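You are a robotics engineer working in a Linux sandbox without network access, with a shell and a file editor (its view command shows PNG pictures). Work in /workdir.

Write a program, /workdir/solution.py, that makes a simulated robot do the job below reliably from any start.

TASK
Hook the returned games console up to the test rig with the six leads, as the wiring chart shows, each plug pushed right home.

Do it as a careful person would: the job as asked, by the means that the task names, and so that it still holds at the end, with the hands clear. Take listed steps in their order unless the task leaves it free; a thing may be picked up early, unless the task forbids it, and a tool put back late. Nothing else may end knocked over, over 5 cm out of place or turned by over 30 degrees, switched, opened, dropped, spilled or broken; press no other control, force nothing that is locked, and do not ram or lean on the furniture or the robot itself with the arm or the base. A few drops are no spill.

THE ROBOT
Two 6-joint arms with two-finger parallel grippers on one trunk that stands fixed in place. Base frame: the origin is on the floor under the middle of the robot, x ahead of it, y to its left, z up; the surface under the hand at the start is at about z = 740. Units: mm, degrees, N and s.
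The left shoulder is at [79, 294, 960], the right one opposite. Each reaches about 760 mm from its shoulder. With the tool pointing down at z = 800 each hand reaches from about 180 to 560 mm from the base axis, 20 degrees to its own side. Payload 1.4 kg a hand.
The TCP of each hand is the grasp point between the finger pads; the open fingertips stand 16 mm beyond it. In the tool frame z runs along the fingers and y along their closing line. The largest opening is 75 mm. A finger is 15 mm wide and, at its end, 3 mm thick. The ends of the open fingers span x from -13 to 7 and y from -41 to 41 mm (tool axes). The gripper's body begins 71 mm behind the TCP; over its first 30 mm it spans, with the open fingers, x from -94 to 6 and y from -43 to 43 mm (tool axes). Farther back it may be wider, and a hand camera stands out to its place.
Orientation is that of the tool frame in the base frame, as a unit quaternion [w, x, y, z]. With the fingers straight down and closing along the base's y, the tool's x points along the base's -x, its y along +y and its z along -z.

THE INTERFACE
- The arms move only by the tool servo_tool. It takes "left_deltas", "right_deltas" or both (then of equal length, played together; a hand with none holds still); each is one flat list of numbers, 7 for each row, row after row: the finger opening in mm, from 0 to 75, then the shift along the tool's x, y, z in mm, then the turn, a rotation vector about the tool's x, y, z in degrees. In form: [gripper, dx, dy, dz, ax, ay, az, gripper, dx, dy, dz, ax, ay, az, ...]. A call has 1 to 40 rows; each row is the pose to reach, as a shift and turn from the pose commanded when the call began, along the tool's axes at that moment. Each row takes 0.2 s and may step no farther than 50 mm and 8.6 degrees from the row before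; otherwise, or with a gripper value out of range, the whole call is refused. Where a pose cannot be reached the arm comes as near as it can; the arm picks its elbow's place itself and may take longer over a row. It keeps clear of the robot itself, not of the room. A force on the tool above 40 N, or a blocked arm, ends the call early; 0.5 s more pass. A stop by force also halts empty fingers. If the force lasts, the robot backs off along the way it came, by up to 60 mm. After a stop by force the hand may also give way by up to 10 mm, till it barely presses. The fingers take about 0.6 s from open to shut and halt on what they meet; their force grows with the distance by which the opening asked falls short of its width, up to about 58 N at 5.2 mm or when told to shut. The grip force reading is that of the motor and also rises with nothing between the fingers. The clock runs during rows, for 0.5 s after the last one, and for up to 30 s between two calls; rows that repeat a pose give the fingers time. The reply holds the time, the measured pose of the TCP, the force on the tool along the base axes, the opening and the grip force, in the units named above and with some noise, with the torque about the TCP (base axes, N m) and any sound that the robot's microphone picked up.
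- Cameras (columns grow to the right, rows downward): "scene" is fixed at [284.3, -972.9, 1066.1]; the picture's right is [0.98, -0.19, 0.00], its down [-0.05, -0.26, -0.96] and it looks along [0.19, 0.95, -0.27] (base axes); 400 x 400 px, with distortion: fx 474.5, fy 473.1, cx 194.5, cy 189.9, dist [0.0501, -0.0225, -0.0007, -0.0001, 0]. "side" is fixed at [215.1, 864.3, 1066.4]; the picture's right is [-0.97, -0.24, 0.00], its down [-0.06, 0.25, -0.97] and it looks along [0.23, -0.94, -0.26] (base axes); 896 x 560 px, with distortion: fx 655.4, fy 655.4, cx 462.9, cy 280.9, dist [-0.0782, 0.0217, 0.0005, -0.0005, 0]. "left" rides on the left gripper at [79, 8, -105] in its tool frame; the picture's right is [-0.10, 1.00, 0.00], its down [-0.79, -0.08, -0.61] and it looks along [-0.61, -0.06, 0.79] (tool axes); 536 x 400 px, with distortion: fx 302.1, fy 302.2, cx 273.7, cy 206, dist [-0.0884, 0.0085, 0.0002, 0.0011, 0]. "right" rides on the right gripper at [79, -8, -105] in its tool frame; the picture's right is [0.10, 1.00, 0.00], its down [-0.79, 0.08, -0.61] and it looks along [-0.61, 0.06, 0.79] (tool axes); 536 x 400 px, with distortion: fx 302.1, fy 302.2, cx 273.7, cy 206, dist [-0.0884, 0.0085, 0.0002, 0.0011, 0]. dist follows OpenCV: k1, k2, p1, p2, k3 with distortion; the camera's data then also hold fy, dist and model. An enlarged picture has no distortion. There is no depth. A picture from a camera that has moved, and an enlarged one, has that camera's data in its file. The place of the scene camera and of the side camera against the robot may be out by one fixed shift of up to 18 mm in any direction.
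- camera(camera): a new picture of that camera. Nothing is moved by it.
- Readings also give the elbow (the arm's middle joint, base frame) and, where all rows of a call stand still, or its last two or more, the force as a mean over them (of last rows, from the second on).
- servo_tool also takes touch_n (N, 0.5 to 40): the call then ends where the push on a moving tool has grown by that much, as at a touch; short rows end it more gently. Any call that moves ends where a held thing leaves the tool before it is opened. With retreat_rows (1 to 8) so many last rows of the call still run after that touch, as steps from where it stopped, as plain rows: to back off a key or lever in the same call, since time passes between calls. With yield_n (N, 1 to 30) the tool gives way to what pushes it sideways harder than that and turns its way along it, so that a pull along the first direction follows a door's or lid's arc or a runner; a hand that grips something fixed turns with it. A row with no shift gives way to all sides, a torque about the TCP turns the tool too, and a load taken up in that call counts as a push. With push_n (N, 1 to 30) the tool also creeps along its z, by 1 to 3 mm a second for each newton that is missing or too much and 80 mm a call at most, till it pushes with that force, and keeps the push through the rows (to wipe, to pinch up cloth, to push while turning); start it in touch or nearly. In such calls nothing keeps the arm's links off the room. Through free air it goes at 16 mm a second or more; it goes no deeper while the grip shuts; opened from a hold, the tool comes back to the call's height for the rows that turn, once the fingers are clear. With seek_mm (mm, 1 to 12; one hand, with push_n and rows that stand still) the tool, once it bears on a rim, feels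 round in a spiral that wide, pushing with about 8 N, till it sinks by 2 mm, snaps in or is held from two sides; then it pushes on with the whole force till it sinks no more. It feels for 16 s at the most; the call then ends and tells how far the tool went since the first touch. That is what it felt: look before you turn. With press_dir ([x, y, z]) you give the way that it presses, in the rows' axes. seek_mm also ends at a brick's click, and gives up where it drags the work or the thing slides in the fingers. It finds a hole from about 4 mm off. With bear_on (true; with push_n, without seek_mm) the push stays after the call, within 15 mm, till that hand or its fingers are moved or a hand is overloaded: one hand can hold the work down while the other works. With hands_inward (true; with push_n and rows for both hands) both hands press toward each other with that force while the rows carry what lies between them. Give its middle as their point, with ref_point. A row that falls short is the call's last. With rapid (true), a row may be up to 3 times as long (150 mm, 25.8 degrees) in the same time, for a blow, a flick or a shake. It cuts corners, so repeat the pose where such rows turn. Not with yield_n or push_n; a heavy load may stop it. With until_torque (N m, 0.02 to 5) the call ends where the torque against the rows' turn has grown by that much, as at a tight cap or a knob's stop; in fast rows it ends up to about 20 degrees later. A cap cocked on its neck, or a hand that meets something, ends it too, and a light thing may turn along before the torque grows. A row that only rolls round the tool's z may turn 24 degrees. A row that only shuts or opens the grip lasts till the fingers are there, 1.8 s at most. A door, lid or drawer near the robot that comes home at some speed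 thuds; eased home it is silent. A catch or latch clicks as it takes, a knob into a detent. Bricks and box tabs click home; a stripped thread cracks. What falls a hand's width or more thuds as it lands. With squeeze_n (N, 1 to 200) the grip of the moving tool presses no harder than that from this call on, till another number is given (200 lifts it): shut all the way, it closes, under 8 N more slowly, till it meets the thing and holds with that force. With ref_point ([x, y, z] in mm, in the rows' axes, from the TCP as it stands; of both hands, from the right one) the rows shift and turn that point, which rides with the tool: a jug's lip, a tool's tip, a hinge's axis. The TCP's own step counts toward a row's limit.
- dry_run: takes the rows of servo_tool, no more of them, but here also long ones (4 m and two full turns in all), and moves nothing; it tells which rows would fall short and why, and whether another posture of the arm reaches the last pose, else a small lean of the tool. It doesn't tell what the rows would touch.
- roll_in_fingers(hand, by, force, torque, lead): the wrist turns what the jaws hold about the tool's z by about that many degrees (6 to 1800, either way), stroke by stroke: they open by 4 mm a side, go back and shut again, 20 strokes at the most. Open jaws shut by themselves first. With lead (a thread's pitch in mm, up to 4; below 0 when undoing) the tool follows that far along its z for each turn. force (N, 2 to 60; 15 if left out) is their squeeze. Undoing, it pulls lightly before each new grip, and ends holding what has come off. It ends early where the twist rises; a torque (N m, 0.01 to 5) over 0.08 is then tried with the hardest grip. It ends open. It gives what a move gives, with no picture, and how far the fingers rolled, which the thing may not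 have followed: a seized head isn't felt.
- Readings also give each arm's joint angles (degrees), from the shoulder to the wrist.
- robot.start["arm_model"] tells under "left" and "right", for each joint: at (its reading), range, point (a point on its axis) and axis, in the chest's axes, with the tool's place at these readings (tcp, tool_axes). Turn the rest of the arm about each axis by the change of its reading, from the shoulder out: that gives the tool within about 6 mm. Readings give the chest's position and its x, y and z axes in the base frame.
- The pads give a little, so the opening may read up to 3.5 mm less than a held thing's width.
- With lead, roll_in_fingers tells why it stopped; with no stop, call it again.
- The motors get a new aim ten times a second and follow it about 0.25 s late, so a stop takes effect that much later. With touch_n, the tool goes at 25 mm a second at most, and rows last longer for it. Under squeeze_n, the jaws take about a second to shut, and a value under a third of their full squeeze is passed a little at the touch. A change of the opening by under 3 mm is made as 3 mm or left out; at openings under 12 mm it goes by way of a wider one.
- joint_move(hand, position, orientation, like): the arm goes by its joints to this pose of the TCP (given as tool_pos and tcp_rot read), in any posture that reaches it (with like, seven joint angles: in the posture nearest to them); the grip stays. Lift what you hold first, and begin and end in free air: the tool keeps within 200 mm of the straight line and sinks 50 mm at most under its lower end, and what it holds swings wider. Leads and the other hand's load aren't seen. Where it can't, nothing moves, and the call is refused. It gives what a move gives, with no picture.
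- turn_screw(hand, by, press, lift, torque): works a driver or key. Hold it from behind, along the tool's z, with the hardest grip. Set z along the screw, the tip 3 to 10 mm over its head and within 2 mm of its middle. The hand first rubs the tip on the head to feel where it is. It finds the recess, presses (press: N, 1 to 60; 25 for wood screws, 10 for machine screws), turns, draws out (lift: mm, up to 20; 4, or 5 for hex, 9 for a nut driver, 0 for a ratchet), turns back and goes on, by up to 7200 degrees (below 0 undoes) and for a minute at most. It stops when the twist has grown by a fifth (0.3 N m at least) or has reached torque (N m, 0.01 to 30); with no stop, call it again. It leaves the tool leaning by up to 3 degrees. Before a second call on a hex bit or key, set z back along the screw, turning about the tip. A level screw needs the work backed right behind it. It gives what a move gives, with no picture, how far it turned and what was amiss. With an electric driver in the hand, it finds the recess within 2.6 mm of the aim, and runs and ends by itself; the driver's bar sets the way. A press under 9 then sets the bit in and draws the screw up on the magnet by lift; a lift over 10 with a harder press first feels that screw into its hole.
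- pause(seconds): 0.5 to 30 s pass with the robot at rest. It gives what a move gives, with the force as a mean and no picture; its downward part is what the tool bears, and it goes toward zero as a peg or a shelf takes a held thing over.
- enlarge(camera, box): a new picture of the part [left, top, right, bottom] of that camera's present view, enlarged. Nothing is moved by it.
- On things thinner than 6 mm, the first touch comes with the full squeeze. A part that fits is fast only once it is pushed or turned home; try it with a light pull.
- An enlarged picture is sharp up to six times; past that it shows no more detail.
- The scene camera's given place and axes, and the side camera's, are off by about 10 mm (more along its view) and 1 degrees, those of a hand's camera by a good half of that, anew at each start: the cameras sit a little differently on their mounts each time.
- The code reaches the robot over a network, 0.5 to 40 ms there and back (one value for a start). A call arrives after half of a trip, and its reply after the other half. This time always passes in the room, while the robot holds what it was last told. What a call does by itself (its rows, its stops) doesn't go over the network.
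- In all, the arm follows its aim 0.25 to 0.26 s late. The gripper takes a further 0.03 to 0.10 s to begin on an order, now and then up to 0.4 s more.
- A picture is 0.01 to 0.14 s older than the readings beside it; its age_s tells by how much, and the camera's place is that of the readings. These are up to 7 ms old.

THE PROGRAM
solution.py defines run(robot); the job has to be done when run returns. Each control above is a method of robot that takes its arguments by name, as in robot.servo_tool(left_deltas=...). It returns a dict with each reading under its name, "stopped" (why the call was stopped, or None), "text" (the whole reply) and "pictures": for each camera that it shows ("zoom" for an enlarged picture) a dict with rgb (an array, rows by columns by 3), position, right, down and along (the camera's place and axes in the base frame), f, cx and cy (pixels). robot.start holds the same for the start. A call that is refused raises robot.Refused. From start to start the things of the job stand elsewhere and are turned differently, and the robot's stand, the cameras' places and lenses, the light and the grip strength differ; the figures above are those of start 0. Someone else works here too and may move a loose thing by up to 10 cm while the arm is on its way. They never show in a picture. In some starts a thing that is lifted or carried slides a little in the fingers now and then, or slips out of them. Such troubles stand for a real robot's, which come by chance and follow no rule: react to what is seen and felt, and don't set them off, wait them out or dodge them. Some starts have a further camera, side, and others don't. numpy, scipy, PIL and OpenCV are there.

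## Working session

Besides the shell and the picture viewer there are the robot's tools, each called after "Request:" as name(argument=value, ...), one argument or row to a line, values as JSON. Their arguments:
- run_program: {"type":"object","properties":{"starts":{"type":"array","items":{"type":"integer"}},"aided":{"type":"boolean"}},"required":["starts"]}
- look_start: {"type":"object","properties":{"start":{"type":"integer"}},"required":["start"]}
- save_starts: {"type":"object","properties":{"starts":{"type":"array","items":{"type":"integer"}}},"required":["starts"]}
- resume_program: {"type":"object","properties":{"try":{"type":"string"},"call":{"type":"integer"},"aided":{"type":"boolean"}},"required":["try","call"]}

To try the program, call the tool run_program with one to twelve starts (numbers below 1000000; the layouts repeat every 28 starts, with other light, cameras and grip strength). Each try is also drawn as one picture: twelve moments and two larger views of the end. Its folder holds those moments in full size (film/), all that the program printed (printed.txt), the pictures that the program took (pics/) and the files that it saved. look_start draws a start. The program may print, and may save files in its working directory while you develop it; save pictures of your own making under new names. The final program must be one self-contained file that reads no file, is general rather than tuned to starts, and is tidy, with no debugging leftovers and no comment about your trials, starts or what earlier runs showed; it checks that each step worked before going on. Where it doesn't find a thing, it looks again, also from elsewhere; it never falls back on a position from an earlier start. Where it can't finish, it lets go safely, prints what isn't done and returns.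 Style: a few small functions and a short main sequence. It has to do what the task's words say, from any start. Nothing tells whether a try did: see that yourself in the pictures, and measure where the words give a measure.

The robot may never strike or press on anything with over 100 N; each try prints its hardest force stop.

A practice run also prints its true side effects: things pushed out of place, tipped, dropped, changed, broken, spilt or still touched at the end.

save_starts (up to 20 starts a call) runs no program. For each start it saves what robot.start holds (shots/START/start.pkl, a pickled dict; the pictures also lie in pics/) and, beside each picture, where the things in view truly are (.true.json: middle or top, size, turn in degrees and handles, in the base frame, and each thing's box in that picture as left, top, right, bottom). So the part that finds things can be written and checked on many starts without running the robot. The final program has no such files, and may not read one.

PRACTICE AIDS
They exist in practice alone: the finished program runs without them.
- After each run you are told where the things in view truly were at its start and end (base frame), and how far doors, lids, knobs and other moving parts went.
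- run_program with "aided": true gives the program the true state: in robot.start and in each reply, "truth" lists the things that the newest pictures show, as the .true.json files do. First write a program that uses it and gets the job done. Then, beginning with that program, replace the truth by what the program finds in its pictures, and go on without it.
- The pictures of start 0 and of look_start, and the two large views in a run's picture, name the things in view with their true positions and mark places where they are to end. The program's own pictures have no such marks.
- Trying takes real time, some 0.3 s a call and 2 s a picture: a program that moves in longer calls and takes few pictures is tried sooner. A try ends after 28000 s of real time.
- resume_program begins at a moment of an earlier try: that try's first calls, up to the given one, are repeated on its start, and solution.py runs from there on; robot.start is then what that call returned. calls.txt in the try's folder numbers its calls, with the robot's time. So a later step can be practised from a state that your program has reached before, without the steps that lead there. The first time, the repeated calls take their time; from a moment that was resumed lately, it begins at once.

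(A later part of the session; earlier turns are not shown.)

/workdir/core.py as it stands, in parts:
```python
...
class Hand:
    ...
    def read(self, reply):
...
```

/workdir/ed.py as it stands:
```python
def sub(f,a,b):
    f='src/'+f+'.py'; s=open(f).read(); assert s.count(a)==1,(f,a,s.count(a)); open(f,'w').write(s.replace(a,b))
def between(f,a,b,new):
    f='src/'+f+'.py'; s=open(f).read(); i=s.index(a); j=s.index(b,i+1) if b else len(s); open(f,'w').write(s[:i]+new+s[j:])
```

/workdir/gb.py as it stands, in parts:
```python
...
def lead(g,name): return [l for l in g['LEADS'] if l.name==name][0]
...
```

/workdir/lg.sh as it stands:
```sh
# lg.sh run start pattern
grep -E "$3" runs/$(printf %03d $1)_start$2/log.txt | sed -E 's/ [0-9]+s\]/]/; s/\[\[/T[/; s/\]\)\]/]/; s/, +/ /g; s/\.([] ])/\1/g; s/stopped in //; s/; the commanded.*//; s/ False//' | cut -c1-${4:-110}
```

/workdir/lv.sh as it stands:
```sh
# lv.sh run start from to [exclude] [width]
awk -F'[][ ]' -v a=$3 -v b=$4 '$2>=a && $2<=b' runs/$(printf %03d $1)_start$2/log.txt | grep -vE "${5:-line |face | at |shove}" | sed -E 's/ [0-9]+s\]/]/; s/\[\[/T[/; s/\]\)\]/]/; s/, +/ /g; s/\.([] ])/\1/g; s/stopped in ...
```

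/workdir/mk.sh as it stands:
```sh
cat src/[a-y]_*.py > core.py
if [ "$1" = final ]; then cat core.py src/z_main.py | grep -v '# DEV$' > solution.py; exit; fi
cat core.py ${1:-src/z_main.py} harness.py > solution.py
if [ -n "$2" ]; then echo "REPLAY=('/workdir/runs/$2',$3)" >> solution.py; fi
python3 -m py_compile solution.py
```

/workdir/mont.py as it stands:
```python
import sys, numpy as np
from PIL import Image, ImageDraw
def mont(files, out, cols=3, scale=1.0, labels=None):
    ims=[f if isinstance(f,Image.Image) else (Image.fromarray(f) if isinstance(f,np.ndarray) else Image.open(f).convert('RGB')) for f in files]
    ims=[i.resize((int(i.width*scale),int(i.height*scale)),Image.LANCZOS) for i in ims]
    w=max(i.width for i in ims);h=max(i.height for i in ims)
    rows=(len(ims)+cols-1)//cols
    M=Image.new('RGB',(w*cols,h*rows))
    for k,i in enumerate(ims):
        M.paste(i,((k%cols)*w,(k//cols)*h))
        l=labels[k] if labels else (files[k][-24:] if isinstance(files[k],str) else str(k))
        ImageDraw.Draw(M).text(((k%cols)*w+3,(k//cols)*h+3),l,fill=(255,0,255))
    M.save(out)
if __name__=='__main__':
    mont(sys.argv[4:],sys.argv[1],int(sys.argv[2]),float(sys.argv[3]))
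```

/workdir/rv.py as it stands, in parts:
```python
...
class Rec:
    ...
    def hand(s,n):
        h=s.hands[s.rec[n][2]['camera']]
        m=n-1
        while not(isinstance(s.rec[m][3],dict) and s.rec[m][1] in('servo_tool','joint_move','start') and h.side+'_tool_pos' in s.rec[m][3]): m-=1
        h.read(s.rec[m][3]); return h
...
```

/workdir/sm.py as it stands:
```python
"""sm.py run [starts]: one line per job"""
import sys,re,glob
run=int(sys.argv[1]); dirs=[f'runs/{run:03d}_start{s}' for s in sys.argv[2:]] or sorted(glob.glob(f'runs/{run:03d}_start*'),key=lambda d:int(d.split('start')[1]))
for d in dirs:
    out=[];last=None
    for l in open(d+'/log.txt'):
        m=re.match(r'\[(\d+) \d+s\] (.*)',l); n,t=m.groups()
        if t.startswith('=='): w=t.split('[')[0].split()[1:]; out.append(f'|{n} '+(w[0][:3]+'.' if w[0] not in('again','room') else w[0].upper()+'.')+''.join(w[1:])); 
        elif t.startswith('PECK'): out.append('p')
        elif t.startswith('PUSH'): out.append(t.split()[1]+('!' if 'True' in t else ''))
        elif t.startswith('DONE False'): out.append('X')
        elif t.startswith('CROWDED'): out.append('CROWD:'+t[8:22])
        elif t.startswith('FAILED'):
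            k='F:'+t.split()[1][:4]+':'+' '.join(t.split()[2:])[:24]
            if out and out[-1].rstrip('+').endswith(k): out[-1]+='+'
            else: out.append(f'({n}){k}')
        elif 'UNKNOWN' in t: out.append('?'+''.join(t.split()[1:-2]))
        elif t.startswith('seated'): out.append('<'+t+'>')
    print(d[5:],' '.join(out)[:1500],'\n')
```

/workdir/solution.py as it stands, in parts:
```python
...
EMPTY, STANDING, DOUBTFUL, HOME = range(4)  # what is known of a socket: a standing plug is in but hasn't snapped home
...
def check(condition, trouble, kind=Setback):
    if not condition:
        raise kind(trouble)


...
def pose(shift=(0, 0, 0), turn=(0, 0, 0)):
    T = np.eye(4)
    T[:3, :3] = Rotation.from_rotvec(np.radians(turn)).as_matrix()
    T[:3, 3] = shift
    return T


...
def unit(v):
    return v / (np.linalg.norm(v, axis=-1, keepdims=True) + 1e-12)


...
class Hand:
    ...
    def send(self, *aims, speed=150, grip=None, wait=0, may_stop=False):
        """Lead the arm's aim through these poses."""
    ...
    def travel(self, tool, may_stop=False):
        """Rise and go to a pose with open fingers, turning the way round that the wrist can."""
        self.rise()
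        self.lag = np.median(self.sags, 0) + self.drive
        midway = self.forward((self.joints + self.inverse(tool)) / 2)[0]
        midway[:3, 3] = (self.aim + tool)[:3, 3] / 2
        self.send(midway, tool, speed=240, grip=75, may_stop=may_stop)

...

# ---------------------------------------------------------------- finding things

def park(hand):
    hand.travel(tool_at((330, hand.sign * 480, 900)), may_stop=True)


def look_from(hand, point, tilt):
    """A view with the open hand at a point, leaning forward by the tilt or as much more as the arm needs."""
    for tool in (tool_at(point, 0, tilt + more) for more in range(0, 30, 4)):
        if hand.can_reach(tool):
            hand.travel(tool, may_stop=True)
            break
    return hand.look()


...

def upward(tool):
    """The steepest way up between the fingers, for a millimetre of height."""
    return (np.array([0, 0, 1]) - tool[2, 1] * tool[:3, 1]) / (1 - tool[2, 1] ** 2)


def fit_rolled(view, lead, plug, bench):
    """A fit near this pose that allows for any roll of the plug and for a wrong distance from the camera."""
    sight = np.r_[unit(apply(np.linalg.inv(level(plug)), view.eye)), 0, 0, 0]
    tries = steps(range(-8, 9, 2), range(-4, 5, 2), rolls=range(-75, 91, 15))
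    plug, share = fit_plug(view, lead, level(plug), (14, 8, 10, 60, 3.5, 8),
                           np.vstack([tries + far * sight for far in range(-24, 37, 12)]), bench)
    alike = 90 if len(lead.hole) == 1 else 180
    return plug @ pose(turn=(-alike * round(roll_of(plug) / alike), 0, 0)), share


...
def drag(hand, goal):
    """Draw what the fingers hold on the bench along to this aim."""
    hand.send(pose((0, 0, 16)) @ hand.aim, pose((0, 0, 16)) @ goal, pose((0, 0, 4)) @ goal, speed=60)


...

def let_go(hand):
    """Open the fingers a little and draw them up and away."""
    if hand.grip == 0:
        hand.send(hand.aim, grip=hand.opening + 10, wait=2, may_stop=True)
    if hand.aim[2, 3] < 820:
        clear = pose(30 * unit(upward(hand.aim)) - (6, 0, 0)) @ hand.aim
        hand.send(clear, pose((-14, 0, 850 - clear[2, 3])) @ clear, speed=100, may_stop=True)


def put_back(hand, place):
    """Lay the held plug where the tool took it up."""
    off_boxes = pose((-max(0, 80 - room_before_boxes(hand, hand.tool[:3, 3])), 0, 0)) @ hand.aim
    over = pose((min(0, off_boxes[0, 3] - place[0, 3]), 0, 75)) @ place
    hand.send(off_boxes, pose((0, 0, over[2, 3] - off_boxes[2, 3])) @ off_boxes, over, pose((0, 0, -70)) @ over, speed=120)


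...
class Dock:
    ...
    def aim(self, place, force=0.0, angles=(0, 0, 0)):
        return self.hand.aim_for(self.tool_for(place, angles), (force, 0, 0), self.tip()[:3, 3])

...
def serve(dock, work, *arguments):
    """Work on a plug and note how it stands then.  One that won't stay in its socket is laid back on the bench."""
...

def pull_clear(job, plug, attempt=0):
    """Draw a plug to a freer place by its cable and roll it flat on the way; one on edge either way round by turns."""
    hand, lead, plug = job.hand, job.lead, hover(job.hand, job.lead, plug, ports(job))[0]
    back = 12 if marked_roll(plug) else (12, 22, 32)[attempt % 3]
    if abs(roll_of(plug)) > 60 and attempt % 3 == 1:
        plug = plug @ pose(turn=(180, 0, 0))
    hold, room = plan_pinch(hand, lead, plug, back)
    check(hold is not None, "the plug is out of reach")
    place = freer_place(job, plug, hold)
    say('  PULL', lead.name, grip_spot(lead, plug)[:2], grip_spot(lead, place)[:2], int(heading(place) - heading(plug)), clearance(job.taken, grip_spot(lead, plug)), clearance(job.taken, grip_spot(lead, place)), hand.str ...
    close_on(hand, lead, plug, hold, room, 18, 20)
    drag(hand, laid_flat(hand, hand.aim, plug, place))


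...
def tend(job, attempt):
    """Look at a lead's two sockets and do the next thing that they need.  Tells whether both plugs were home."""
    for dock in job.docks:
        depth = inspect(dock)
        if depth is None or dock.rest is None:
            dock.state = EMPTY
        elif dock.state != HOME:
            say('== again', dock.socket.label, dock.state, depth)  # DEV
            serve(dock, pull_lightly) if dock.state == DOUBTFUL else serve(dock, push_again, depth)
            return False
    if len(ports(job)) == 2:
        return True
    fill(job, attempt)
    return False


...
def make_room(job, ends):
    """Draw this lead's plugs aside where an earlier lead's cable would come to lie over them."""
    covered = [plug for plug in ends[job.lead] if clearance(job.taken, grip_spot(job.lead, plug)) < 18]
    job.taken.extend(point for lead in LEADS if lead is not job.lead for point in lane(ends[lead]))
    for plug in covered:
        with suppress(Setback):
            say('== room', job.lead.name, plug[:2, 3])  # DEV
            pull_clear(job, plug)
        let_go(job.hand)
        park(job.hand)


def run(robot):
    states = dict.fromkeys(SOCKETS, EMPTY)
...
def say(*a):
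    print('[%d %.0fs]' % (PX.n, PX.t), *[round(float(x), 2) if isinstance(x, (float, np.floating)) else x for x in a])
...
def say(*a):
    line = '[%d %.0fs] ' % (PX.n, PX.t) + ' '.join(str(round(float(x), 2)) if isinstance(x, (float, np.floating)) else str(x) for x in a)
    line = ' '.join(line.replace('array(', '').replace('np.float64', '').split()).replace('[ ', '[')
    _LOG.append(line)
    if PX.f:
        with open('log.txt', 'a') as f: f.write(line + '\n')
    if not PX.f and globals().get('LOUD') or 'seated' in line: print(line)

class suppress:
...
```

```bash
cd /workdir; python3 sm.py 45
```

```text
045_start168 |91 blu.USB2 p 15! |159 blu.STICK p 15 21! |234 yel.NET p 15 21! |314 yel.NETIN p 15! |383 gre.AUDIO p 15 21! |458 gre.AUDIOIN p 15! |527 red.VIDEO p 15 21! |602 red.VIDEOIN p 15! |673 bla.DCOUT p 15 21! |739 bla.DCIN p 15! |809 whi.USB1 p 15 21! |881 whi.DRIVE p 15! <seated 12> <seated 12> 

045_start169 |91 red.VIDEO p 15! |157 red.VIDEOIN p 15! |230 gre.AUDIO p 15! |306 gre.AUDIOIN p 15! |387 bla.DCIN p 15! |460 bla.DCOUT p 15 21! |536 whi.USB1 CROWD:something is i |583 whi.USB1 p 15 21 27! |658 whi.DRIVE p 15! |726 blu.USB2 p 15! |787 blu.STICK p 15! |856 yel.NET p 15! |920 yel.NETIN p 15 21! <seated 12> <seated 12> 

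045_start177 |91 red.VIDEO CROWD:there is no ro |134 red.VIDEO p 15! |203 red.VIDEOIN p 15 21! |280 gre.AUDIOIN p 15! |352 gre.AUDIO p 15! |427 bla.DCIN p 15 21! |500 bla.DCOUT p 15! |571 blu.USB2 p 15 21! |636 blu.STICK p 15! |717 whi.USB1 p 15! |779 whi.DRIVE p 15! |852 yel.NET p 15! |915 yel.NETIN p 15 p 15! <seated 12> <seated 12> 

045_start179 |62 ROOM.black |107 red.VIDEO p 15! |173 red.VIDEOIN p 15! |248 bla.DCOUT p 15! |317 bla.DCIN p 15! |398 gre.AUDIO p 15! |463 gre.AUDIOIN p 15 21! |547 yel.NET p 15! |607 yel.NETIN p 15! |685 blu.USB2 p 15 21! |765 blu.STICK p 15! |848 whi.DRIVE p 15! |922 whi.USB1 p 15 21! <seated 12> <seated 12> 

045_start181 |62 ROOM.red |105 gre.AUDIO p 15! |173 gre.AUDIOIN p 15 21! |251 red.VIDEO p 15! |312 red.VIDEOIN p 15 21! |392 bla.DCOUT p 15 21! |463 bla.DCIN p 15! |536 blu.USB2 p 15! |605 blu.STICK p 15! |695 whi.USB1 p 15 21! |769 whi.DRIVE p 15! |848 yel.NETIN p 15! |911 yel.NET p 15! <seated 12> <seated 12> 

045_start185 |62 ROOM.blue |105 red.VIDEO p 15! |179 red.VIDEOIN p 15 21! |257 bla.DCIN p 15 21! |333 bla.DCOUT p 15 21! |407 whi.USB1 p 15 21! |476 whi.DRIVE p 15 21! |553 blu.USB2 p 15 21 27! (629)F:find:no plug is seen there+ |637 blu.STICK CROWD:there is no ro (681)F:find:no plug is seen there |687 blu.STICK p 15! |756 yel.NETIN CROWD:something is i |804 yel.NETIN p 15! |872 yel.NET p 15! |948 gre.AUDIO p 15 21! |1024 gre.AUDIOIN CROWD:there is no ro |1067 gre.AUDIOIN p 15! <seated 12> <seated 12> 

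045_start186 |91 blu.USB2 p 15 21! |175 blu.STICK p 15! |246 gre.AUDIO p 15 21! |322 gre.AUDIOIN p 15! |393 red.VIDEO p 15 21! |480 red.VIDEOIN p 15! |554 bla.DCIN p 15! |619 bla.DCOUT p 15! |693 yel.NETIN p 15! |757 yel.NET p 15! |828 whi.USB1 p 15! |893 whi.DRIVE p 15 21! <seated 12> <seated 12> 

045_start188 |91 red.VIDEO p 15! |149 red.VIDEOIN p 15! |218 gre.AUDIO p 15! |281 gre.AUDIOIN (286)F:conn:the arm was stopped |318 gre.AUDIOIN p 15! |391 bla.DCIN p 15 21! |463 bla.DCOUT p 15! |534 blu.USB2 p 15 21! |599 blu.STICK p 15! |669 yel.NET p 15 21! |745 yel.NETIN p 15! |825 whi.USB1 p 15! |892 whi.DRIVE p 15! <seated 12> <seated 12> 

045_start194 |62 ROOM.red |76 ROOM.yellow |119 gre.AUDIO p 15! |181 gre.AUDIOIN p 15 21! |262 red.VIDEO CROWD:there is no ro |305 red.VIDEO CROWD:something is i |352 red.VIDEO p 15 21! |422 red.VIDEOIN p 15 21 27! |502 bla.DCOUT p 15 21! |570 bla.DCIN p 15! |644 whi.USB1 p 15 21! |712 whi.DRIVE p 15! |783 blu.USB2 p 15! |845 blu.STICK p 15! |918 yel.NET p 15 21! |984 yel.NETIN p 15! <seated 12> <seated 12> 

045_start195 |91 whi.USB1 p 15 21! |164 whi.DRIVE p 15 p 15! |255 blu.USB2 p 15! |319 blu.STICK p 15 21! |395 yel.NETIN p 15! |459 yel.NET p 15! |533 gre.AUDIO p 15! |596 gre.AUDIOIN p 15 21! |668 red.VIDEO p 15 21! |737 red.VIDEOIN p 15 21! |808 bla.DCOUT p 15! |869 bla.DCIN p 15! <seated 12> <seated 12> 

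045_start207 |74 ROOM.red |120 bla.DCOUT CROWD:there is no ro |164 bla.DCOUT p 15! (224)F:find:no plug is seen there |229 bla.DCIN CROWD:something is i |276 bla.DCIN CROWD:something is i |323 bla.DCIN p 15! |391 gre.AUDIO p 15 21 27 33 39 X |462 AGAIN.AUDIO19.45 15 21! |510 gre.AUDIOIN p 15 21! |599 red.VIDEO p 15 21! |665 red.VIDEOIN CROWD:covered |708 red.VIDEOIN p 15! |774 yel.NET p 15! |836 yel.NETIN p 15! |907 blu.USB2 p 15! |971 blu.STICK p 15! |1044 whi.USB1 p p 15! |1125 whi.DRIVE p 15! <seated 12> <seated 12> 

045_start222 |62 ROOM.red |77 ROOM.yellow |120 gre.AUDIO p 15! |180 gre.AUDIOIN p 15 21! |258 red.VIDEO CROWD:there is no ro |301 red.VIDEO CROWD:there is no ro |345 red.VIDEO CROWD:there is no ro |388 red.VIDEO p 15 21! |472 red.VIDEOIN p 15! |550 bla.DCOUT p 15! |608 bla.DCIN p 15! |677 whi.USB1 p 15! |746 whi.DRIVE p 15! |817 yel.NET p 15! |879 yel.NETIN p 15! |949 blu.USB2 p 15 21 27! |1030 blu.STICK p 15 21! <seated 12> <seated 12> 
```

View /workdir/runs/045_start222/film.png

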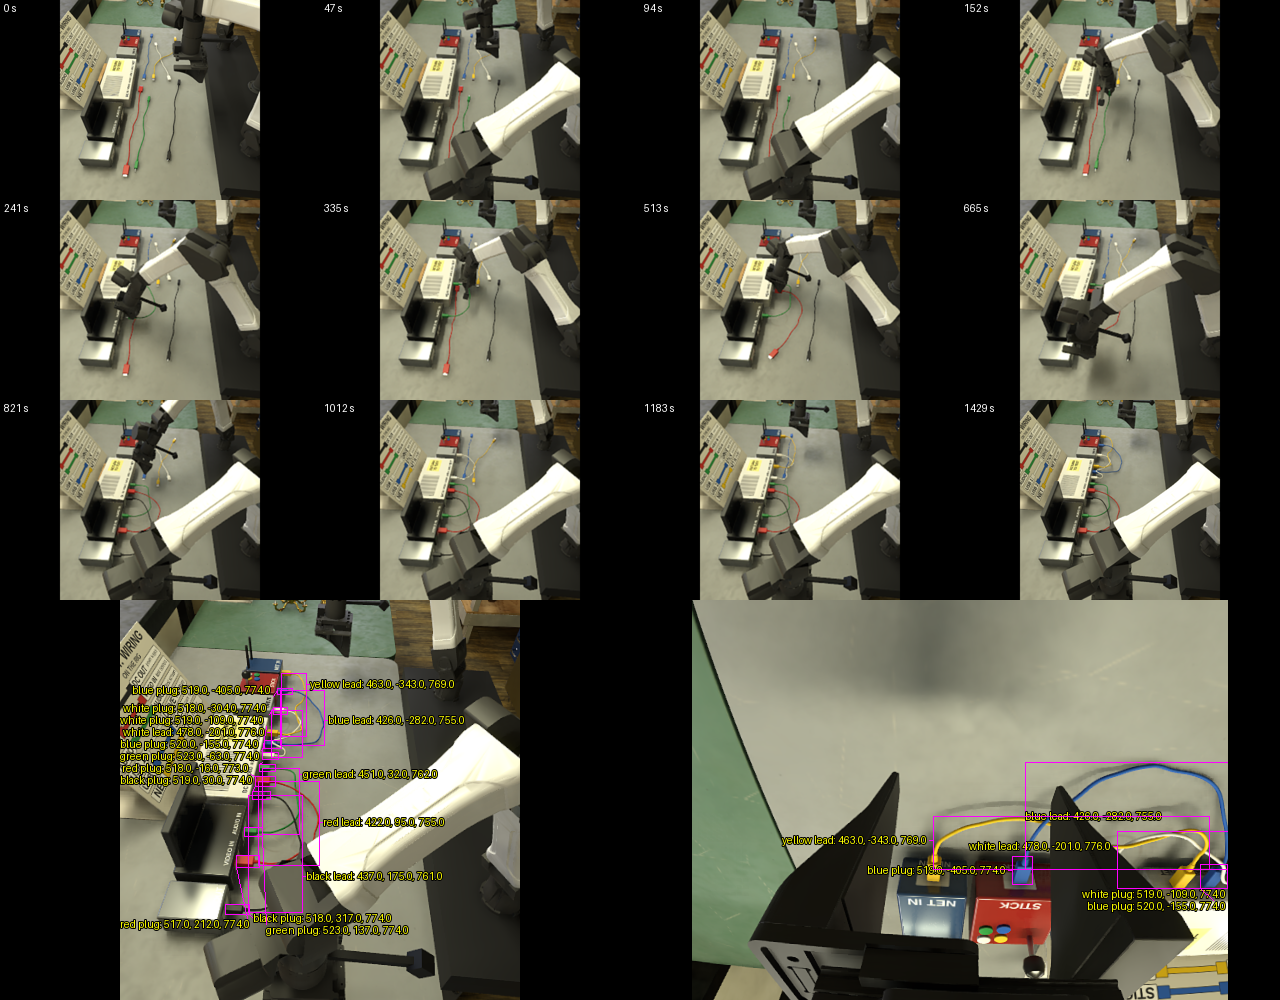

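```bash
cd /workdir; cat pv.py; cat > yel.py <<'EOF'
"""yel.py run: the last close looks at the yellow plugs"""
import sys,glob,re,subprocess
run=int(sys.argv[1]); a=[]
for d in sorted(glob.glob(f'runs/{run:03d}_start*'),key=lambda d:int(d.split('start')[1])):
    L=[l for l in open(d+'/log.txt') if 'INSPECT NET' in l][-2:]
    a.append(f"{run}.{d.split('start')[1]}:"+','.join(l[1:].split()[0] for l in L))
subprocess.run(['python3','pv.py','6','0.45',*a])
EOF
python3 yel.py 45
```

```text
"""pv.py cols scale run.start:calls : raw pictures from the record"""
import numpy as np, cv2
exec(open('harness.py').read().split('class EndOfRecord')[0])
import sys
from mont import mont
ims=[];lab=[]
for a in sys.argv[3:]:
    run,calls=a.split(':'); r,s=run.split('.'); rec=load_rec(f'runs/{int(r):03d}_start{s}')
    for n in eval(calls+','):
        while not (isinstance(rec[n][3],dict) and rec[n][1] in('camera','enlarge')): n-=1
        p=list(_unpack(rec[n][3])['pictures'].values())[0]; im=(255*(p['rgb']/255)**.8).astype(np.uint8)
        ims.append(cv2.resize(im,(536,400),interpolation=cv2.INTER_AREA)[::-1,::-1].copy()); lab.append(f'{run}:{n}')
mont(ims,'tmp/a.png',int(sys.argv[1]),float(sys.argv[2]),lab)
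```

View /workdir/tmp/a.png

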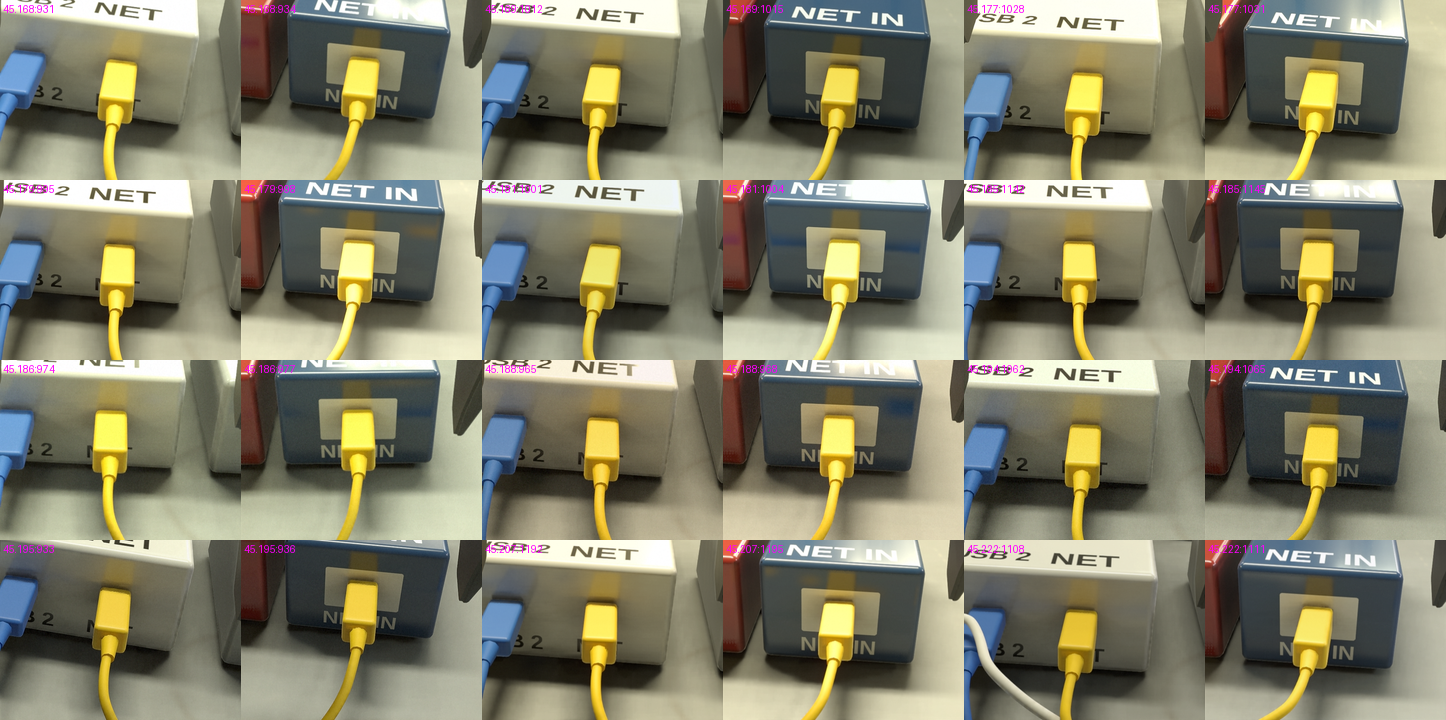

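```bash
cd /workdir; sh lv.sh 45 188 275 290 'zzz' 170; echo; sh lv.sh 45 207 405 480 'line|face|held' 150 | head -50
```

```text
[276] green [(3.91 412 152 70) (2.14 377 37 109) (1.1 443 -105 155) (0.59 489 -135 -40)]
[276] try green [412.2 153 ] 70.0
[276] hold -4 (0 0 25) 97.84
[279] rolled 0.83 [-0.6 -0.4 0.7 -6 0.7 -0.9] 0.76
[279] plug [413 147.3 744.3] 71.41 0 [-4.4 -0 -1.8 -0.8 0.7 1.4] 0.83
[279] tail 1.0 2 0.0
[279] hold -4 (0 0 25) 96.85
[280] line [-0.7 0.2 -0.5] [0 -0.1 -0.3 0.1 0.4 -0 ]
[281] plug [413.4 149.6 742.5] 70.73 0 [2.4 0.4 -1.8 0.2 0.6 -0.7] 0.85
[281] == green AUDIO IN [413.4 149.6] 70.73
[281] plan AUDIO IN 25 0
[281] hold -4 (0 0 25) 96.51
[282] line [-0.7 -1 -0.2] [-0.1 -0.1 -0.6 0.3 0.4 -0.5]
[283] plug [413.3 150.1 742.8] 70.94 0 [0.4 0.2 0.4 -0.1 0.7 0.2] 0.9
[284] down -7 -1.8 2.06
[285] down 5 -3.69 1.96
[286] STOP row 1 (left hand): the force on the tool passed its limit at 40 N (the readings are from after the stop)
[286] FAILED connect the arm was stopped

[406] at [-10.4 0.2 7.5] []
[408] TOUCH green [3.6 0.4 9.1] []
[413] at [-4.7 1.6 -0.4] []
[417] at [-5.7 0.5 -0.3] []
[420] PECK (0 0) [8.2 -0.1 -0.2] []
[421] shove 15 0 [8.7 -1.3 -0.6] False []
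[422] shove 15 1 [8.6 -1.4 -0.9] False []
[423] shove 15 2 [8.9 -1.7 -0.7] False []
[424] PUSH 15 [9.3 -0 -0.1] False []
[426] shove 21 0 [9.2 0.3 -0.7] False []
[427] shove 21 1 [9.8 0.4 0.5] False []
[428] STOP row 4 (left hand): the force on the tool passed its limit at 40 N (the readings are from after the stop)
[429] shove 21 2 [9.9 0.2 0.2] False []
[430] PUSH 21 [9.9 0.4 0.2] False []
[432] STOP row 5 (left hand): the arm was blocked (hand on something outside)
[433] shove 27 0 [10.1 0 -0.1] False []
[434] STOP row 4 (left hand): the force on the tool passed its limit at 40 N (the readings are from after the stop)
[435] shove 27 1 [9.3 0.3 -0.7] False []
[436] STOP row 6 (left hand): the arm was blocked (hand on something outside)
[437] shove 27 2 [9.9 0 -0.3] False []
[438] PUSH 27 [10 0.4 -0.2] False []
[440] STOP row 5 (left hand): the force on the tool passed its limit at 40 N (the readings are from after the stop)
[441] shove 33 0 [10.5 0.2 -0.2] False []
[442] STOP row 6 (left hand): the arm was blocked (hand on something outside)
[443] shove 33 1 [10.3 0.1 -0.2] False []
[444] STOP row 6 (left hand): the force on the tool passed its limit at 44 N (the readings are from after the stop)
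[445] shove 33 2 [10.3 0.3 -0.1] False []
[446] PUSH 33 [10.3 0.7 0 ] False []
[448] STOP row 6 (left hand): the force on the tool passed its limit at 42 N (the readings are from after the stop)
[449] shove 39 0 [10.4 0.2 -0.2] False []
[450] STOP row 4 (left hand): the force on the tool passed its limit at 40 N (the readings are from after the stop)
[451] shove 39 1 [11.6 0.1 0.7] False []
[452] STOP row 4 (left hand): the force on the tool passed its limit at 40 N (the readings are from after the stop)
[453] shove 39 2 [10.2 0.2 -0.2] False []
[454] PUSH 39 [10.5 0.7 0.1] False []
[456] DONE False 1 [10.3 0.3 -0.2]
[462] INSPECT AUDIO 1 [-4.6 -0 0.4 0.2 -0.1 0.4] 0.89 hole None
[462] == again AUDIO 1 9.45
[462] plan AUDIO 25 0
[469] at [8.7 -0.1 -0.4] []
[471] shove 15 0 [11.2 1.5 -0.2] False []
[472] shove 15 1 [11.4 1.6 -0.2] False []
[473] shove 15 2 [11.8 1.7 0.3] False []
[474] PUSH 15 [9.3 0.3 -0.3] False []
[476] HEARD servo_tool snap
[476] shove 21 0 [13.3 -0.1 0.6] True []
[477] PUSH 21 [13.5 -0.1 -0.2] True []
[479] DONE True 3 [12 -1.5 -0.8]
```

```bash
cd /workdir; sh lg.sh 45 222 'PULL|CROWD|== r|hold -4|width' 150 | head -40
```

```text
[62] == room red [477 -73.6]
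[62] hold -4 (6 0 25) 8.56
[65] hold -4 (12 0 25) 6.44
[67] PULL red [486 -52.3] [421 -89.8] 0 6.84 40.33 -28.46 -39.51
[73] width -21.0
[77] == room yellow [421 -139.2]
[77] hold -4 (0 0 25) 62.78
[80] hold -4 (0 0 25) 58.31
[82] PULL yellow [424.2 -165.9] [396.7 -118.3] 0 10.67 38.78 -38.99 -47.55
[87] width -10.2
[115] hold -4 (0 0 25) 50.73
[118] hold -4 (0 0 25) 39.61
[120] hold -4 (0 0 25) 40.2
[125] width -0.8
[175] hold -4 (0 0 25) 131.51
[178] hold -4 (0 0 25) 119.93
[180] hold -4 (0 0 25) 121.04
[185] width -1.0
[258] == red VIDEO [496.4 -81.2] -89.69
[258] CROWDED there is no room for the fingers
[264] PULL red [494.7 -52.8] [429.8 -90.3] 0 10.05 33.49 -24.64 -36.72
[269] width -21.0
[301] == red VIDEO [502.6 -83.8] -90.24
[301] CROWDED there is no room for the fingers
[307] PULL red [502.4 -55.5] [437.4 -93 ] 0 3.07 26.41 -19.68 -31.97
[313] width -18.9
[340] hold -4 (12 0 25) 39.5
[343] hold -4 (12 -12 25) 27.49
[345] == red VIDEO [463.6 -112.4] -89.37
[345] CROWDED there is no room for the fingers
[351] PULL red [462.8 -84.4] [428.2 -104.4] 0 2.06 35.56 -30.1 -32.08
[356] width -19.1
[383] hold -4 (0 0 25) 32.83
[386] hold -4 (12 0 25) 38.48
[388] == red VIDEO [458 -114.8] -88.04
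[388] hold -4 (12 0 25) 36.86
[395] width -1.1
[467] hold -4 (0 0 25) 41.92
[470] hold -4 (0 0 25) 43.58
[472] == red VIDEO IN [470 308.2] 51.7
```

```bash
cd /workdir; cat > t111.py <<'EOF'
import glob,re
W=dict(black=13,red=21,green=12,white=17,blue=17,yellow=15)
for d in sorted(glob.glob('runs/04[135]_start*')+glob.glob('runs/039_start*')):
    L=open(d+'/log.txt').read().split('\n'); 
    for i,l in enumerate(L):
        if ' PULL ' in l:
            name=l.split()[3]; hold=[x for x in L[i-3:i] if ' hold ' in x][-1].split('hold')[1]
            seg=L[i+1:i+14]; w=[x for x in seg if ' width ' in x]
            if not w: print(d[5:],l.split()[0],name,'nowidth'); continue
            seg=seg[:seg.index(w[0])]; downs=[' '.join(x.split()[3:6]) for x in seg if ' down ' in x]
            o=round(float(w[0].split()[-1])+W[name],1)
            print(d[5:].replace('_start','.'),w[0].split()[0][1:],name[:3],'|',hold,'|',o,'MISS' if o<0.6 else '','|',downs[-1],len(downs))
EOF
python3 t111.py > tmp/o.txt; wc -l tmp/o.txt; grep -c MISS tmp/o.txt; grep MISS tmp/o.txt; echo; grep -v MISS tmp/o.txt | head -30; python3 pv.py 3 0.8 45.222:65,67,70,264,267,310
```

```text
67 tmp/o.txt
21
039.129 467 bla |  22 (0, 0, 25) 152.26 | 0.0 MISS | 5 -1.66 0.07 2
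039.133 72 red |  12 (0, 0, 25) 9.99 | 0.0 MISS | 5 4.04 3.98 2
039.136 74 red |  12 (0, 0, 25) 1.6 | 0.0 MISS | 5 2.24 6.52 2
039.138 73 red |  12 (9, 0, 25) 8.85 | 0.0 MISS | 5 5.77 5.39 2
039.138 563 red |  12 (0, 0, 25) 9.23 | 0.0 MISS | 5 4.53 6.53 2
041.132 266 red |  12 (0, 0, 25) 89.55 | 0.0 MISS | 5 -0.87 10.19 2
043.148 72 red |  12 (0, 0, 25) 3.16 | 0.0 MISS | 5 3.53 4.8 2
043.148 260 red |  12 (0, 0, 25) 3.74 | 0.0 MISS | 5 -0.24 3.81 2
043.148 397 red |  12 (0, 0, 25) 60.35 | 0.0 MISS | 5 3.36 6.89 2
043.149 104 red |  12 (9, 0, 25) 2.24 | 0.0 MISS | 5 2.38 3.31 2
043.156 991 yel |  32 (0, 0, 25) 148.2 | 0.0 MISS | 5 -5.85 2.47 2
043.166 72 red |  12 (9, 0, 25) 10.21 | 0.0 MISS | 5 7.59 5.15 2
043.166 272 red |  12 (18, 0, 25) 5.85 | 0.0 MISS | 5 7.0 1.7 2
045.177 102 red |  12 (9, 0, 25) 1.08 | 0.0 MISS | 5 0.52 -0.91 2
045.179 74 bla |  12 (-9, 0, 25) 2.15 | 0.0 MISS | 5 -3.5 4.86 2
045.185 772 yel |  12 (0, 0, 25) 45.36 | 0.0 MISS | 5 4.88 10.14 2
045.194 72 red |  12 (9, 0, 25) 9.75 | 0.0 MISS | 5 6.13 5.53 2
045.194 273 red |  12 (9, 0, 25) 2.15 | 0.0 MISS | 5 5.87 7.2 2
045.207 84 red |  12 (0, 0, 25) 14.95 | 0.0 MISS | 5 -0.27 6.14 2
045.222 73 red |  12 (9, 0, 25) 10.29 | 0.0 MISS | 5 7.28 6.06 2
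045.222 269 red |  12 (9, 0, 25) 2.82 | 0.0 MISS | 5 5.21 5.55 2

039.115 73 blu |  12 (0, 0, 25) 11.03 | 1.0  | 5 -0.71 1.47 2
039.123 72 red |  12 (0, 0, 25) 12.41 | 5.7  | 5 -1.07 -1.45 2
039.123 118 bla |  12 (-18, 0, 25) 2.07 | 5.5  | 5 -2.8 -0.54 2
039.123 231 bla |  32 (0, 0, 25) 45.97 | 2.6  | 5 -0.05 -0.53 2
039.129 73 blu |  12 (-9, 0, 25) 9.31 | 5.5  | 5 -0.57 -0.8 2
039.129 514 bla |  32 (0, 0, 25) 150.3 | 2.9  | 5 -2.93 1.64 2
039.134 72 blu |  12 (0, 0, 25) 32.9 | 1.6  | 5 4.43 2.44 2
039.134 726 gre |  22 (0, 0, 25) 26.98 | 2.3  | 9 -0.14 -3.6 3
039.136 90 blu |  12 (0, 0, 25) 10.1 | 5.5  | 5 0.41 -0.73 2
039.137 72 blu |  12 (0, 0, 25) 28.78 | 5.9  | 5 0.37 2.1 2
039.138 87 yel |  12 (0, 0, 25) 65.11 | 5.3  | 5 -0.04 -1.15 2
041.121 102 red |  12 (9, 0, 25) 2.7 | 4.6  | 5 0.47 -2.34 2
041.125 72 red |  12 (0, 0, 25) 13.94 | 2.5  | 5 -1.5 -1.02 2
041.127 72 yel |  12 (0, 0, 25) 93.46 | 5.3  | 5 0.89 0.31 2
041.132 171 red |  22 (0, 0, 25) 32.67 | 2.3  | 5 -2.14 1.35 2
041.132 219 red |  32 (0, 0, 25) 43.91 | 1.3  | 5 0.49 3.6 2
041.135 72 red |  12 (0, 0, 25) 16.92 | 5.9  | 5 -1.67 1.57 2
043.148 311 red |  22 (9, 0, 25) 9.83 | 4.5  | 9 4.03 -3.38 3
043.148 354 red |  32 (0, 0, 25) 49.1 | 2.7  | 5 0.12 -0.11 2
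043.149 147 red |  22 (18, 0, 25) -2.41 | 2.3  | 9 -2.1 -4.78 3
043_start151 [239 black nowidth
043.153 73 red |  12 (0, 0, 25) 22.87 | 5.5  | 5 -0.23 2.09 2
043.156 902 yel |  12 (0, 0, 25) 76.25 | 5.8  | 5 -2.21 0.94 2
043.156 945 yel |  22 (0, 0, 25) 115.56 | 2.5  | 5 -1.31 0.99 2
043.156 1037 yel |  12 (0, 0, 25) 146.45 | 5.5  | 5 -1.79 0.91 2
043.157 73 blu |  12 (-9, 0, 25) 8.67 | 16.1  | 5 -5.01 -0.23 2
043.157 320 bla |  22 (0, 0, 25) 148.41 | 1.7  | 5 1.82 13.28 2
043.157 795 yel |  22 (0, 0, 25) 69.5 | 1.4  | 5 -2.21 2.64 2
043.158 1000 whi |  12 (0, 180, 25) 183.84 | 1.7  | 5 0.67 2.12 2
043.162 72 blu |  12 (0, 0, 25) 32.52 | 5.0  | 5 4.09 1.82 2
```

View /workdir/tmp/a.png

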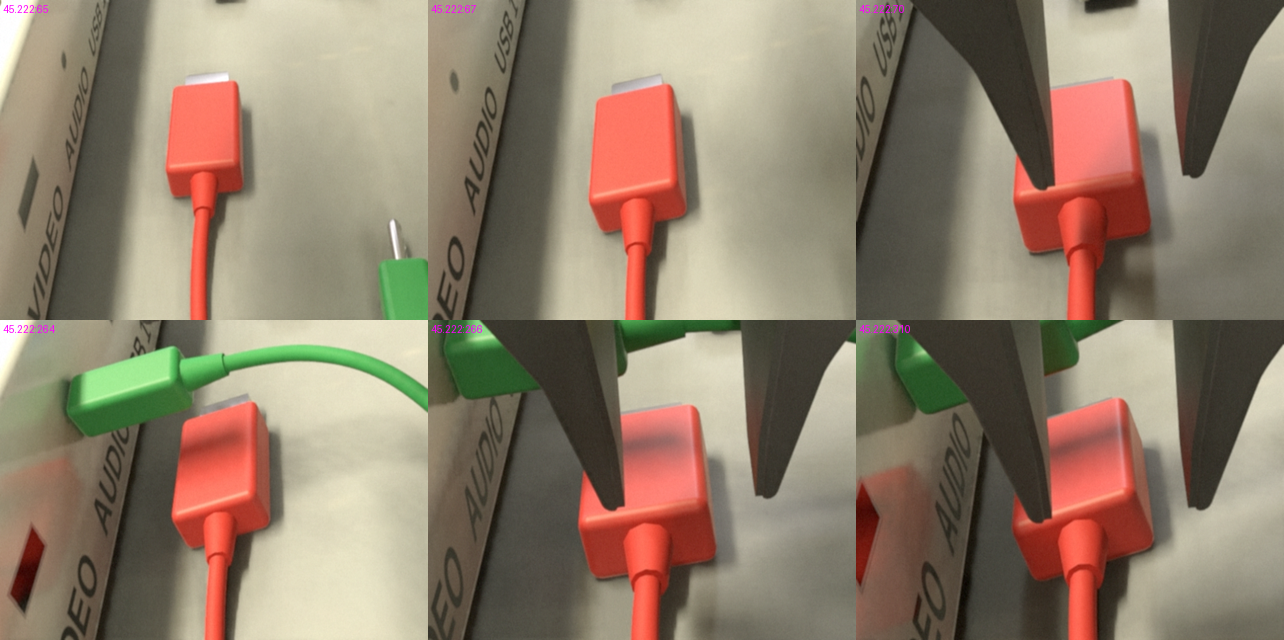

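```bash
cd /workdir; sh lv.sh 45 177 91 136 'line|INSPECT|face|hold' 150 | head -24; echo; sh lv.sh 39 129 460 510 'line|INSPECT|face|hold' 150 | grep -E "PULL|width|==|plug" | head;  echo; sh lv.sh 45 179 62 250 'line|INSPECT|face|hold' 150 | grep -E "PULL|==" | head
```

```text
[91] plug [513.1 -50.3 765.4] -88.37 3 [0.8 -2.6 -3 0.9 0 -0.1] 0.96
[91] == red VIDEO [513.1 -50.3] -88.37
[91] plan VIDEO 25 0
[91] CROWDED there is no room for the fingers
[95] plug [515.3 -50.8 766.9] -88.45 3 [-0.5 -4.6 12.2 3.5 -3 -3.4] 0.93
[95] tail 1.0 4 0.0
[97] plug [513 -50.1 765.4] -88.28 4 [-0.8 -2.3 -1.3 0.5 -0.1 0.2] 0.96
[97] PULL red [512.1 -22.2] [490.5 -34.6] 0 76.18 53.11 -34.19 -27.39
[99] plug [511.7 -46.3 762.6] -88.65 4 [-4 -1.4 -2.5 0.4 -0.1 -0.4] 0.97
[100] down -7 0.14 -0.31
[101] down 5 0.52 -0.91
[102] width -21.0
[102] flat 4 1.0 9.01
[129] red [(2.97 506 410 85) (2.0 494 -54 -90) (0.51 496 183 89) (0.37 497 292 80)]
[129] ends [(408.36589496158535) (314.9037960441945)] -31.66 -37.63
[129] try red [494.5 -55 ] -90.0
[132] plug [508.5 -61.9 762.2] -88.9 3 [1.3 -1 7.6 3.2 -3.7 -3.8] 0.97
[132] tail 1.0 4 0.0
[134] plug [506.1 -58.9 764 ] -88.36 3 [-3 -2.2 2.2 0.5 -0.2 0.6] 0.99
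[134] == red VIDEO [506.1 -58.9] -88.36
[134] plan VIDEO 25 0

[461] plug [366.5 -77.8 753.4] -80.72 4 [-1.6 0 0.5 1.3 1.1 0 ] 0.67
[461] PULL black [362.4 -52.2] [387.4 -52.2] 0 5.05 25.98 -63.79 -61.98
[464] plug [367.6 -76.7 751.7] -82.14 3 [-0.9 1.1 -1.7 -1 -0 -1.4] 0.6
[467] width -13.0
[497] plug [365.4 -86 748.4] -83.01 -2 [-5.3 -0 2.3 -2.3 0.2 -3 ] 0.93
[499] plug [367.1 -80.5 749.9] -82.57 -2 [-5.3 2.3 1.6 -0 0.3 0.4] 0.94
[499] == black DC IN [367.1 -80.5] -82.57
[501] plug [368.9 -80.6 748.7] -82.28 -1 [0.4 1.8 -1.1 0.8 0.6 0.3] 0.98
[507] plug [367.4 -81.6 749.4] -82.91 -1 [-8.4 1.2 3.3 -1.8 3.2 -2.9] 0.93
[509] plug [367.3 -80.5 748.5] -82.88 -1 [-1.1 0 -0.9 -0 0.3 0 ] 0.97

[62] == room black [501.8 348.3]
[67] PULL black [514.4 324.6] [449.5 362.1] 0 8.16 36.46 -23.72 -29.56
[107] == red VIDEO [487.8 83.7] -75.4
[173] == red VIDEO IN [447.7 413.4] 64.03
[248] == black DC OUT [432.5 337.4] 71.31
```

```bash
cd /workdir; cat > tmp/e.py <<'EOF'
from ed import *
sub('g_pick','''    """Draw what the fingers hold on the bench along to this aim."""
    hand.send(pose((0, 0, 16)) @ hand.aim, pose((0, 0, 16)) @ goal, pose((0, 0, 4)) @ goal, speed=60)
''','''    """Draw a pinched cable over the bench to this aim."""
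    hand.send(pose((0, 0, 16)) @ hand.aim, pose((0, 0, 16)) @ goal, pose((0, 0, 4)) @ goal, speed=60)
    check(hand.opening > 0.4, "the cable isn't between the fingers")
''')
sub('z_main','(12, 22, 32)[attempt % 3]','(17, 24, 32)[attempt % 3]')
sub('z_main','def pull_clear(job, plug, attempt=0):','def pull_clear(job, plug, attempt):')
sub('z_main','''    for plug in covered:
        with suppress(Setback):
            say('== room', job.lead.name, plug[:2, 3])  # DEV
            pull_clear(job, plug)
        let_go(job.hand)
        park(job.hand)
''','''    for plug in covered:
        for attempt in range(2):
            with suppress(Setback):
                say('== room', job.lead.name, plug[:2, 3])  # DEV
                pull_clear(job, plug, attempt)
                break
            let_go(job.hand)
        park(job.hand)
''')
sub('f_find','''def park(hand):
    hand.travel(''','''def let_go(hand):
    """Open the fingers a little and draw them up and away."""
    if hand.grip == 0:
        hand.send(hand.aim, grip=hand.opening + 10, wait=2, may_stop=True)
    if hand.aim[2, 3] < 820:
        clear = pose(30 * unit(upward(hand.aim)) - (6, 0, 0)) @ hand.aim
        hand.send(clear, pose((-14, 0, 850 - clear[2, 3])) @ clear, speed=100, may_stop=True)


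def park(hand):
    let_go(hand)
    hand.travel(''')
between('g_pick','def let_go(','def put_back(','')
between('g_pick','def upward(','def fit_rolled(','')
sub('f_find','''

# ---------------------------------------------------------------- finding things

def let_go(''','''

def upward(tool):
    """The steepest way up between the fingers, for a millimetre of height."""
    return (np.array([0, 0, 1]) - tool[2, 1] * tool[:3, 1]) / (1 - tool[2, 1] ** 2)


def let_go(''')
sub('f_find','''def look_from(''','''# ---------------------------------------------------------------- finding things

def look_from(''')
sub('z_main','''            serve(dock, pull_lightly) if dock.state == DOUBTFUL else serve(dock, push_again, depth)
''','''            serve(dock, *((pull_lightly,) if dock.state == DOUBTFUL else (push_again, depth)))
''')
EOF
PYTHONPATH=. python3 tmp/e.py; sh mk.sh final; python3 lint.py; wc solution.py; awk 'length>120{print FILENAME": "NR": "length}' solution.py; cat lint.py; python3 -m pyflakes solution.py 2>&1 | head -3
```

```text
undefined set()
unused {'__init__'}
 1544 10285 76814 solution.py
solution.py: 177: 121
solution.py: 268: 122
solution.py: 273: 122
solution.py: 350: 126
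solution.py: 444: 123
solution.py: 791: 123
solution.py: 1025: 121
solution.py: 1070: 123
solution.py: 1195: 122
solution.py: 1312: 123
solution.py: 1466: 124
import ast,builtins
src=open('/workdir/solution.py').read(); t=ast.parse(src)
names={n.id for n in ast.walk(t) if isinstance(n,ast.Name) and isinstance(n.ctx,ast.Load)}
defs={n.id for n in ast.walk(t) if isinstance(n,ast.Name) and isinstance(n.ctx,ast.Store)}|{n.name for n in ast.walk(t) if isinstance(n,(ast.FunctionDef,ast.ClassDef,ast.ExceptHandler))}|{a.arg for n in ast.walk(t) if isinstance(n,ast.arguments) for a in n.args+n.kwonlyargs+[x for x in (n.vararg,n.kwarg) if x]}|{(a.asname or a.name) for n in ast.walk(t) if isinstance(n,(ast.Import,ast.ImportFrom)) for a in n.names}
print('undefined',names-defs-set(dir(builtins)))
attrs={n.attr for n in ast.walk(t) if isinstance(n,ast.Attribute)}
print('unused',{n.name for n in ast.walk(t) if isinstance(n,(ast.FunctionDef,ast.ClassDef))}-names-attrs)
python3.13: No module named pyflakes
```

```bash
cd /workdir; awk 'length>120{print NR": "$0}' solution.py
```

```text
177:         ImageDraw.Draw(ink).text((left + width / 2, 541), letter, 255, ImageFont.load_default(110), "ms", stroke_width=3)
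268:         colours, seen = view.sample(view.pixel(apply(frame, point + across[..., None] * normal + along[..., None] * way)))
273:             pixel, farther = view.pixel(apply(frame, point + weight @ across[0] / weight.sum() * normal + [0 * way, way]))
350:     crease = np.linspace(*((1.4 - length, y, height / 2 - 0.2) for y in (2 - width / 2, width / 2 - 2)), 12 * (lead in PLAIN))
444:         spots = np.complex64((tries[:, None, None] + ways[:, None, None] * np.add.outer(us, 1j * np.array(vs))) / MAP_STEP)
791:     for x, y, least in ((-115, -40, 17), (-95, 10, 16), (-125, -130, 15), (-125, 60, 15), (-160, -80, 14), (-95, -60, 12)):
1025:     """Lower the fingers to the bench at a hold on the plug and shut them.  Gives the plug's pose in the tool's frame."""
1070:     hand.send(off_boxes, pose((0, 0, over[2, 3] - off_boxes[2, 3])) @ off_boxes, over, pose((0, 0, -70)) @ over, speed=120)
1195:     check(dock.see(*FAR, least=7) or dock.see(*NEAR, least=6) or dock.see(*ASKEW, least=8), "the socket isn't to be seen")
1312:     dock.state = HOME if hand.snapped else EMPTY if not is_in(dock, WELL_IN) else STANDING if work is plug_in else DOUBTFUL
1466:         hand.find_fingertips([look_from(hand, (x, hand.sign * y, 880), -5) for x, y in ((355, 330), (380, 200), (368, 70))])
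```

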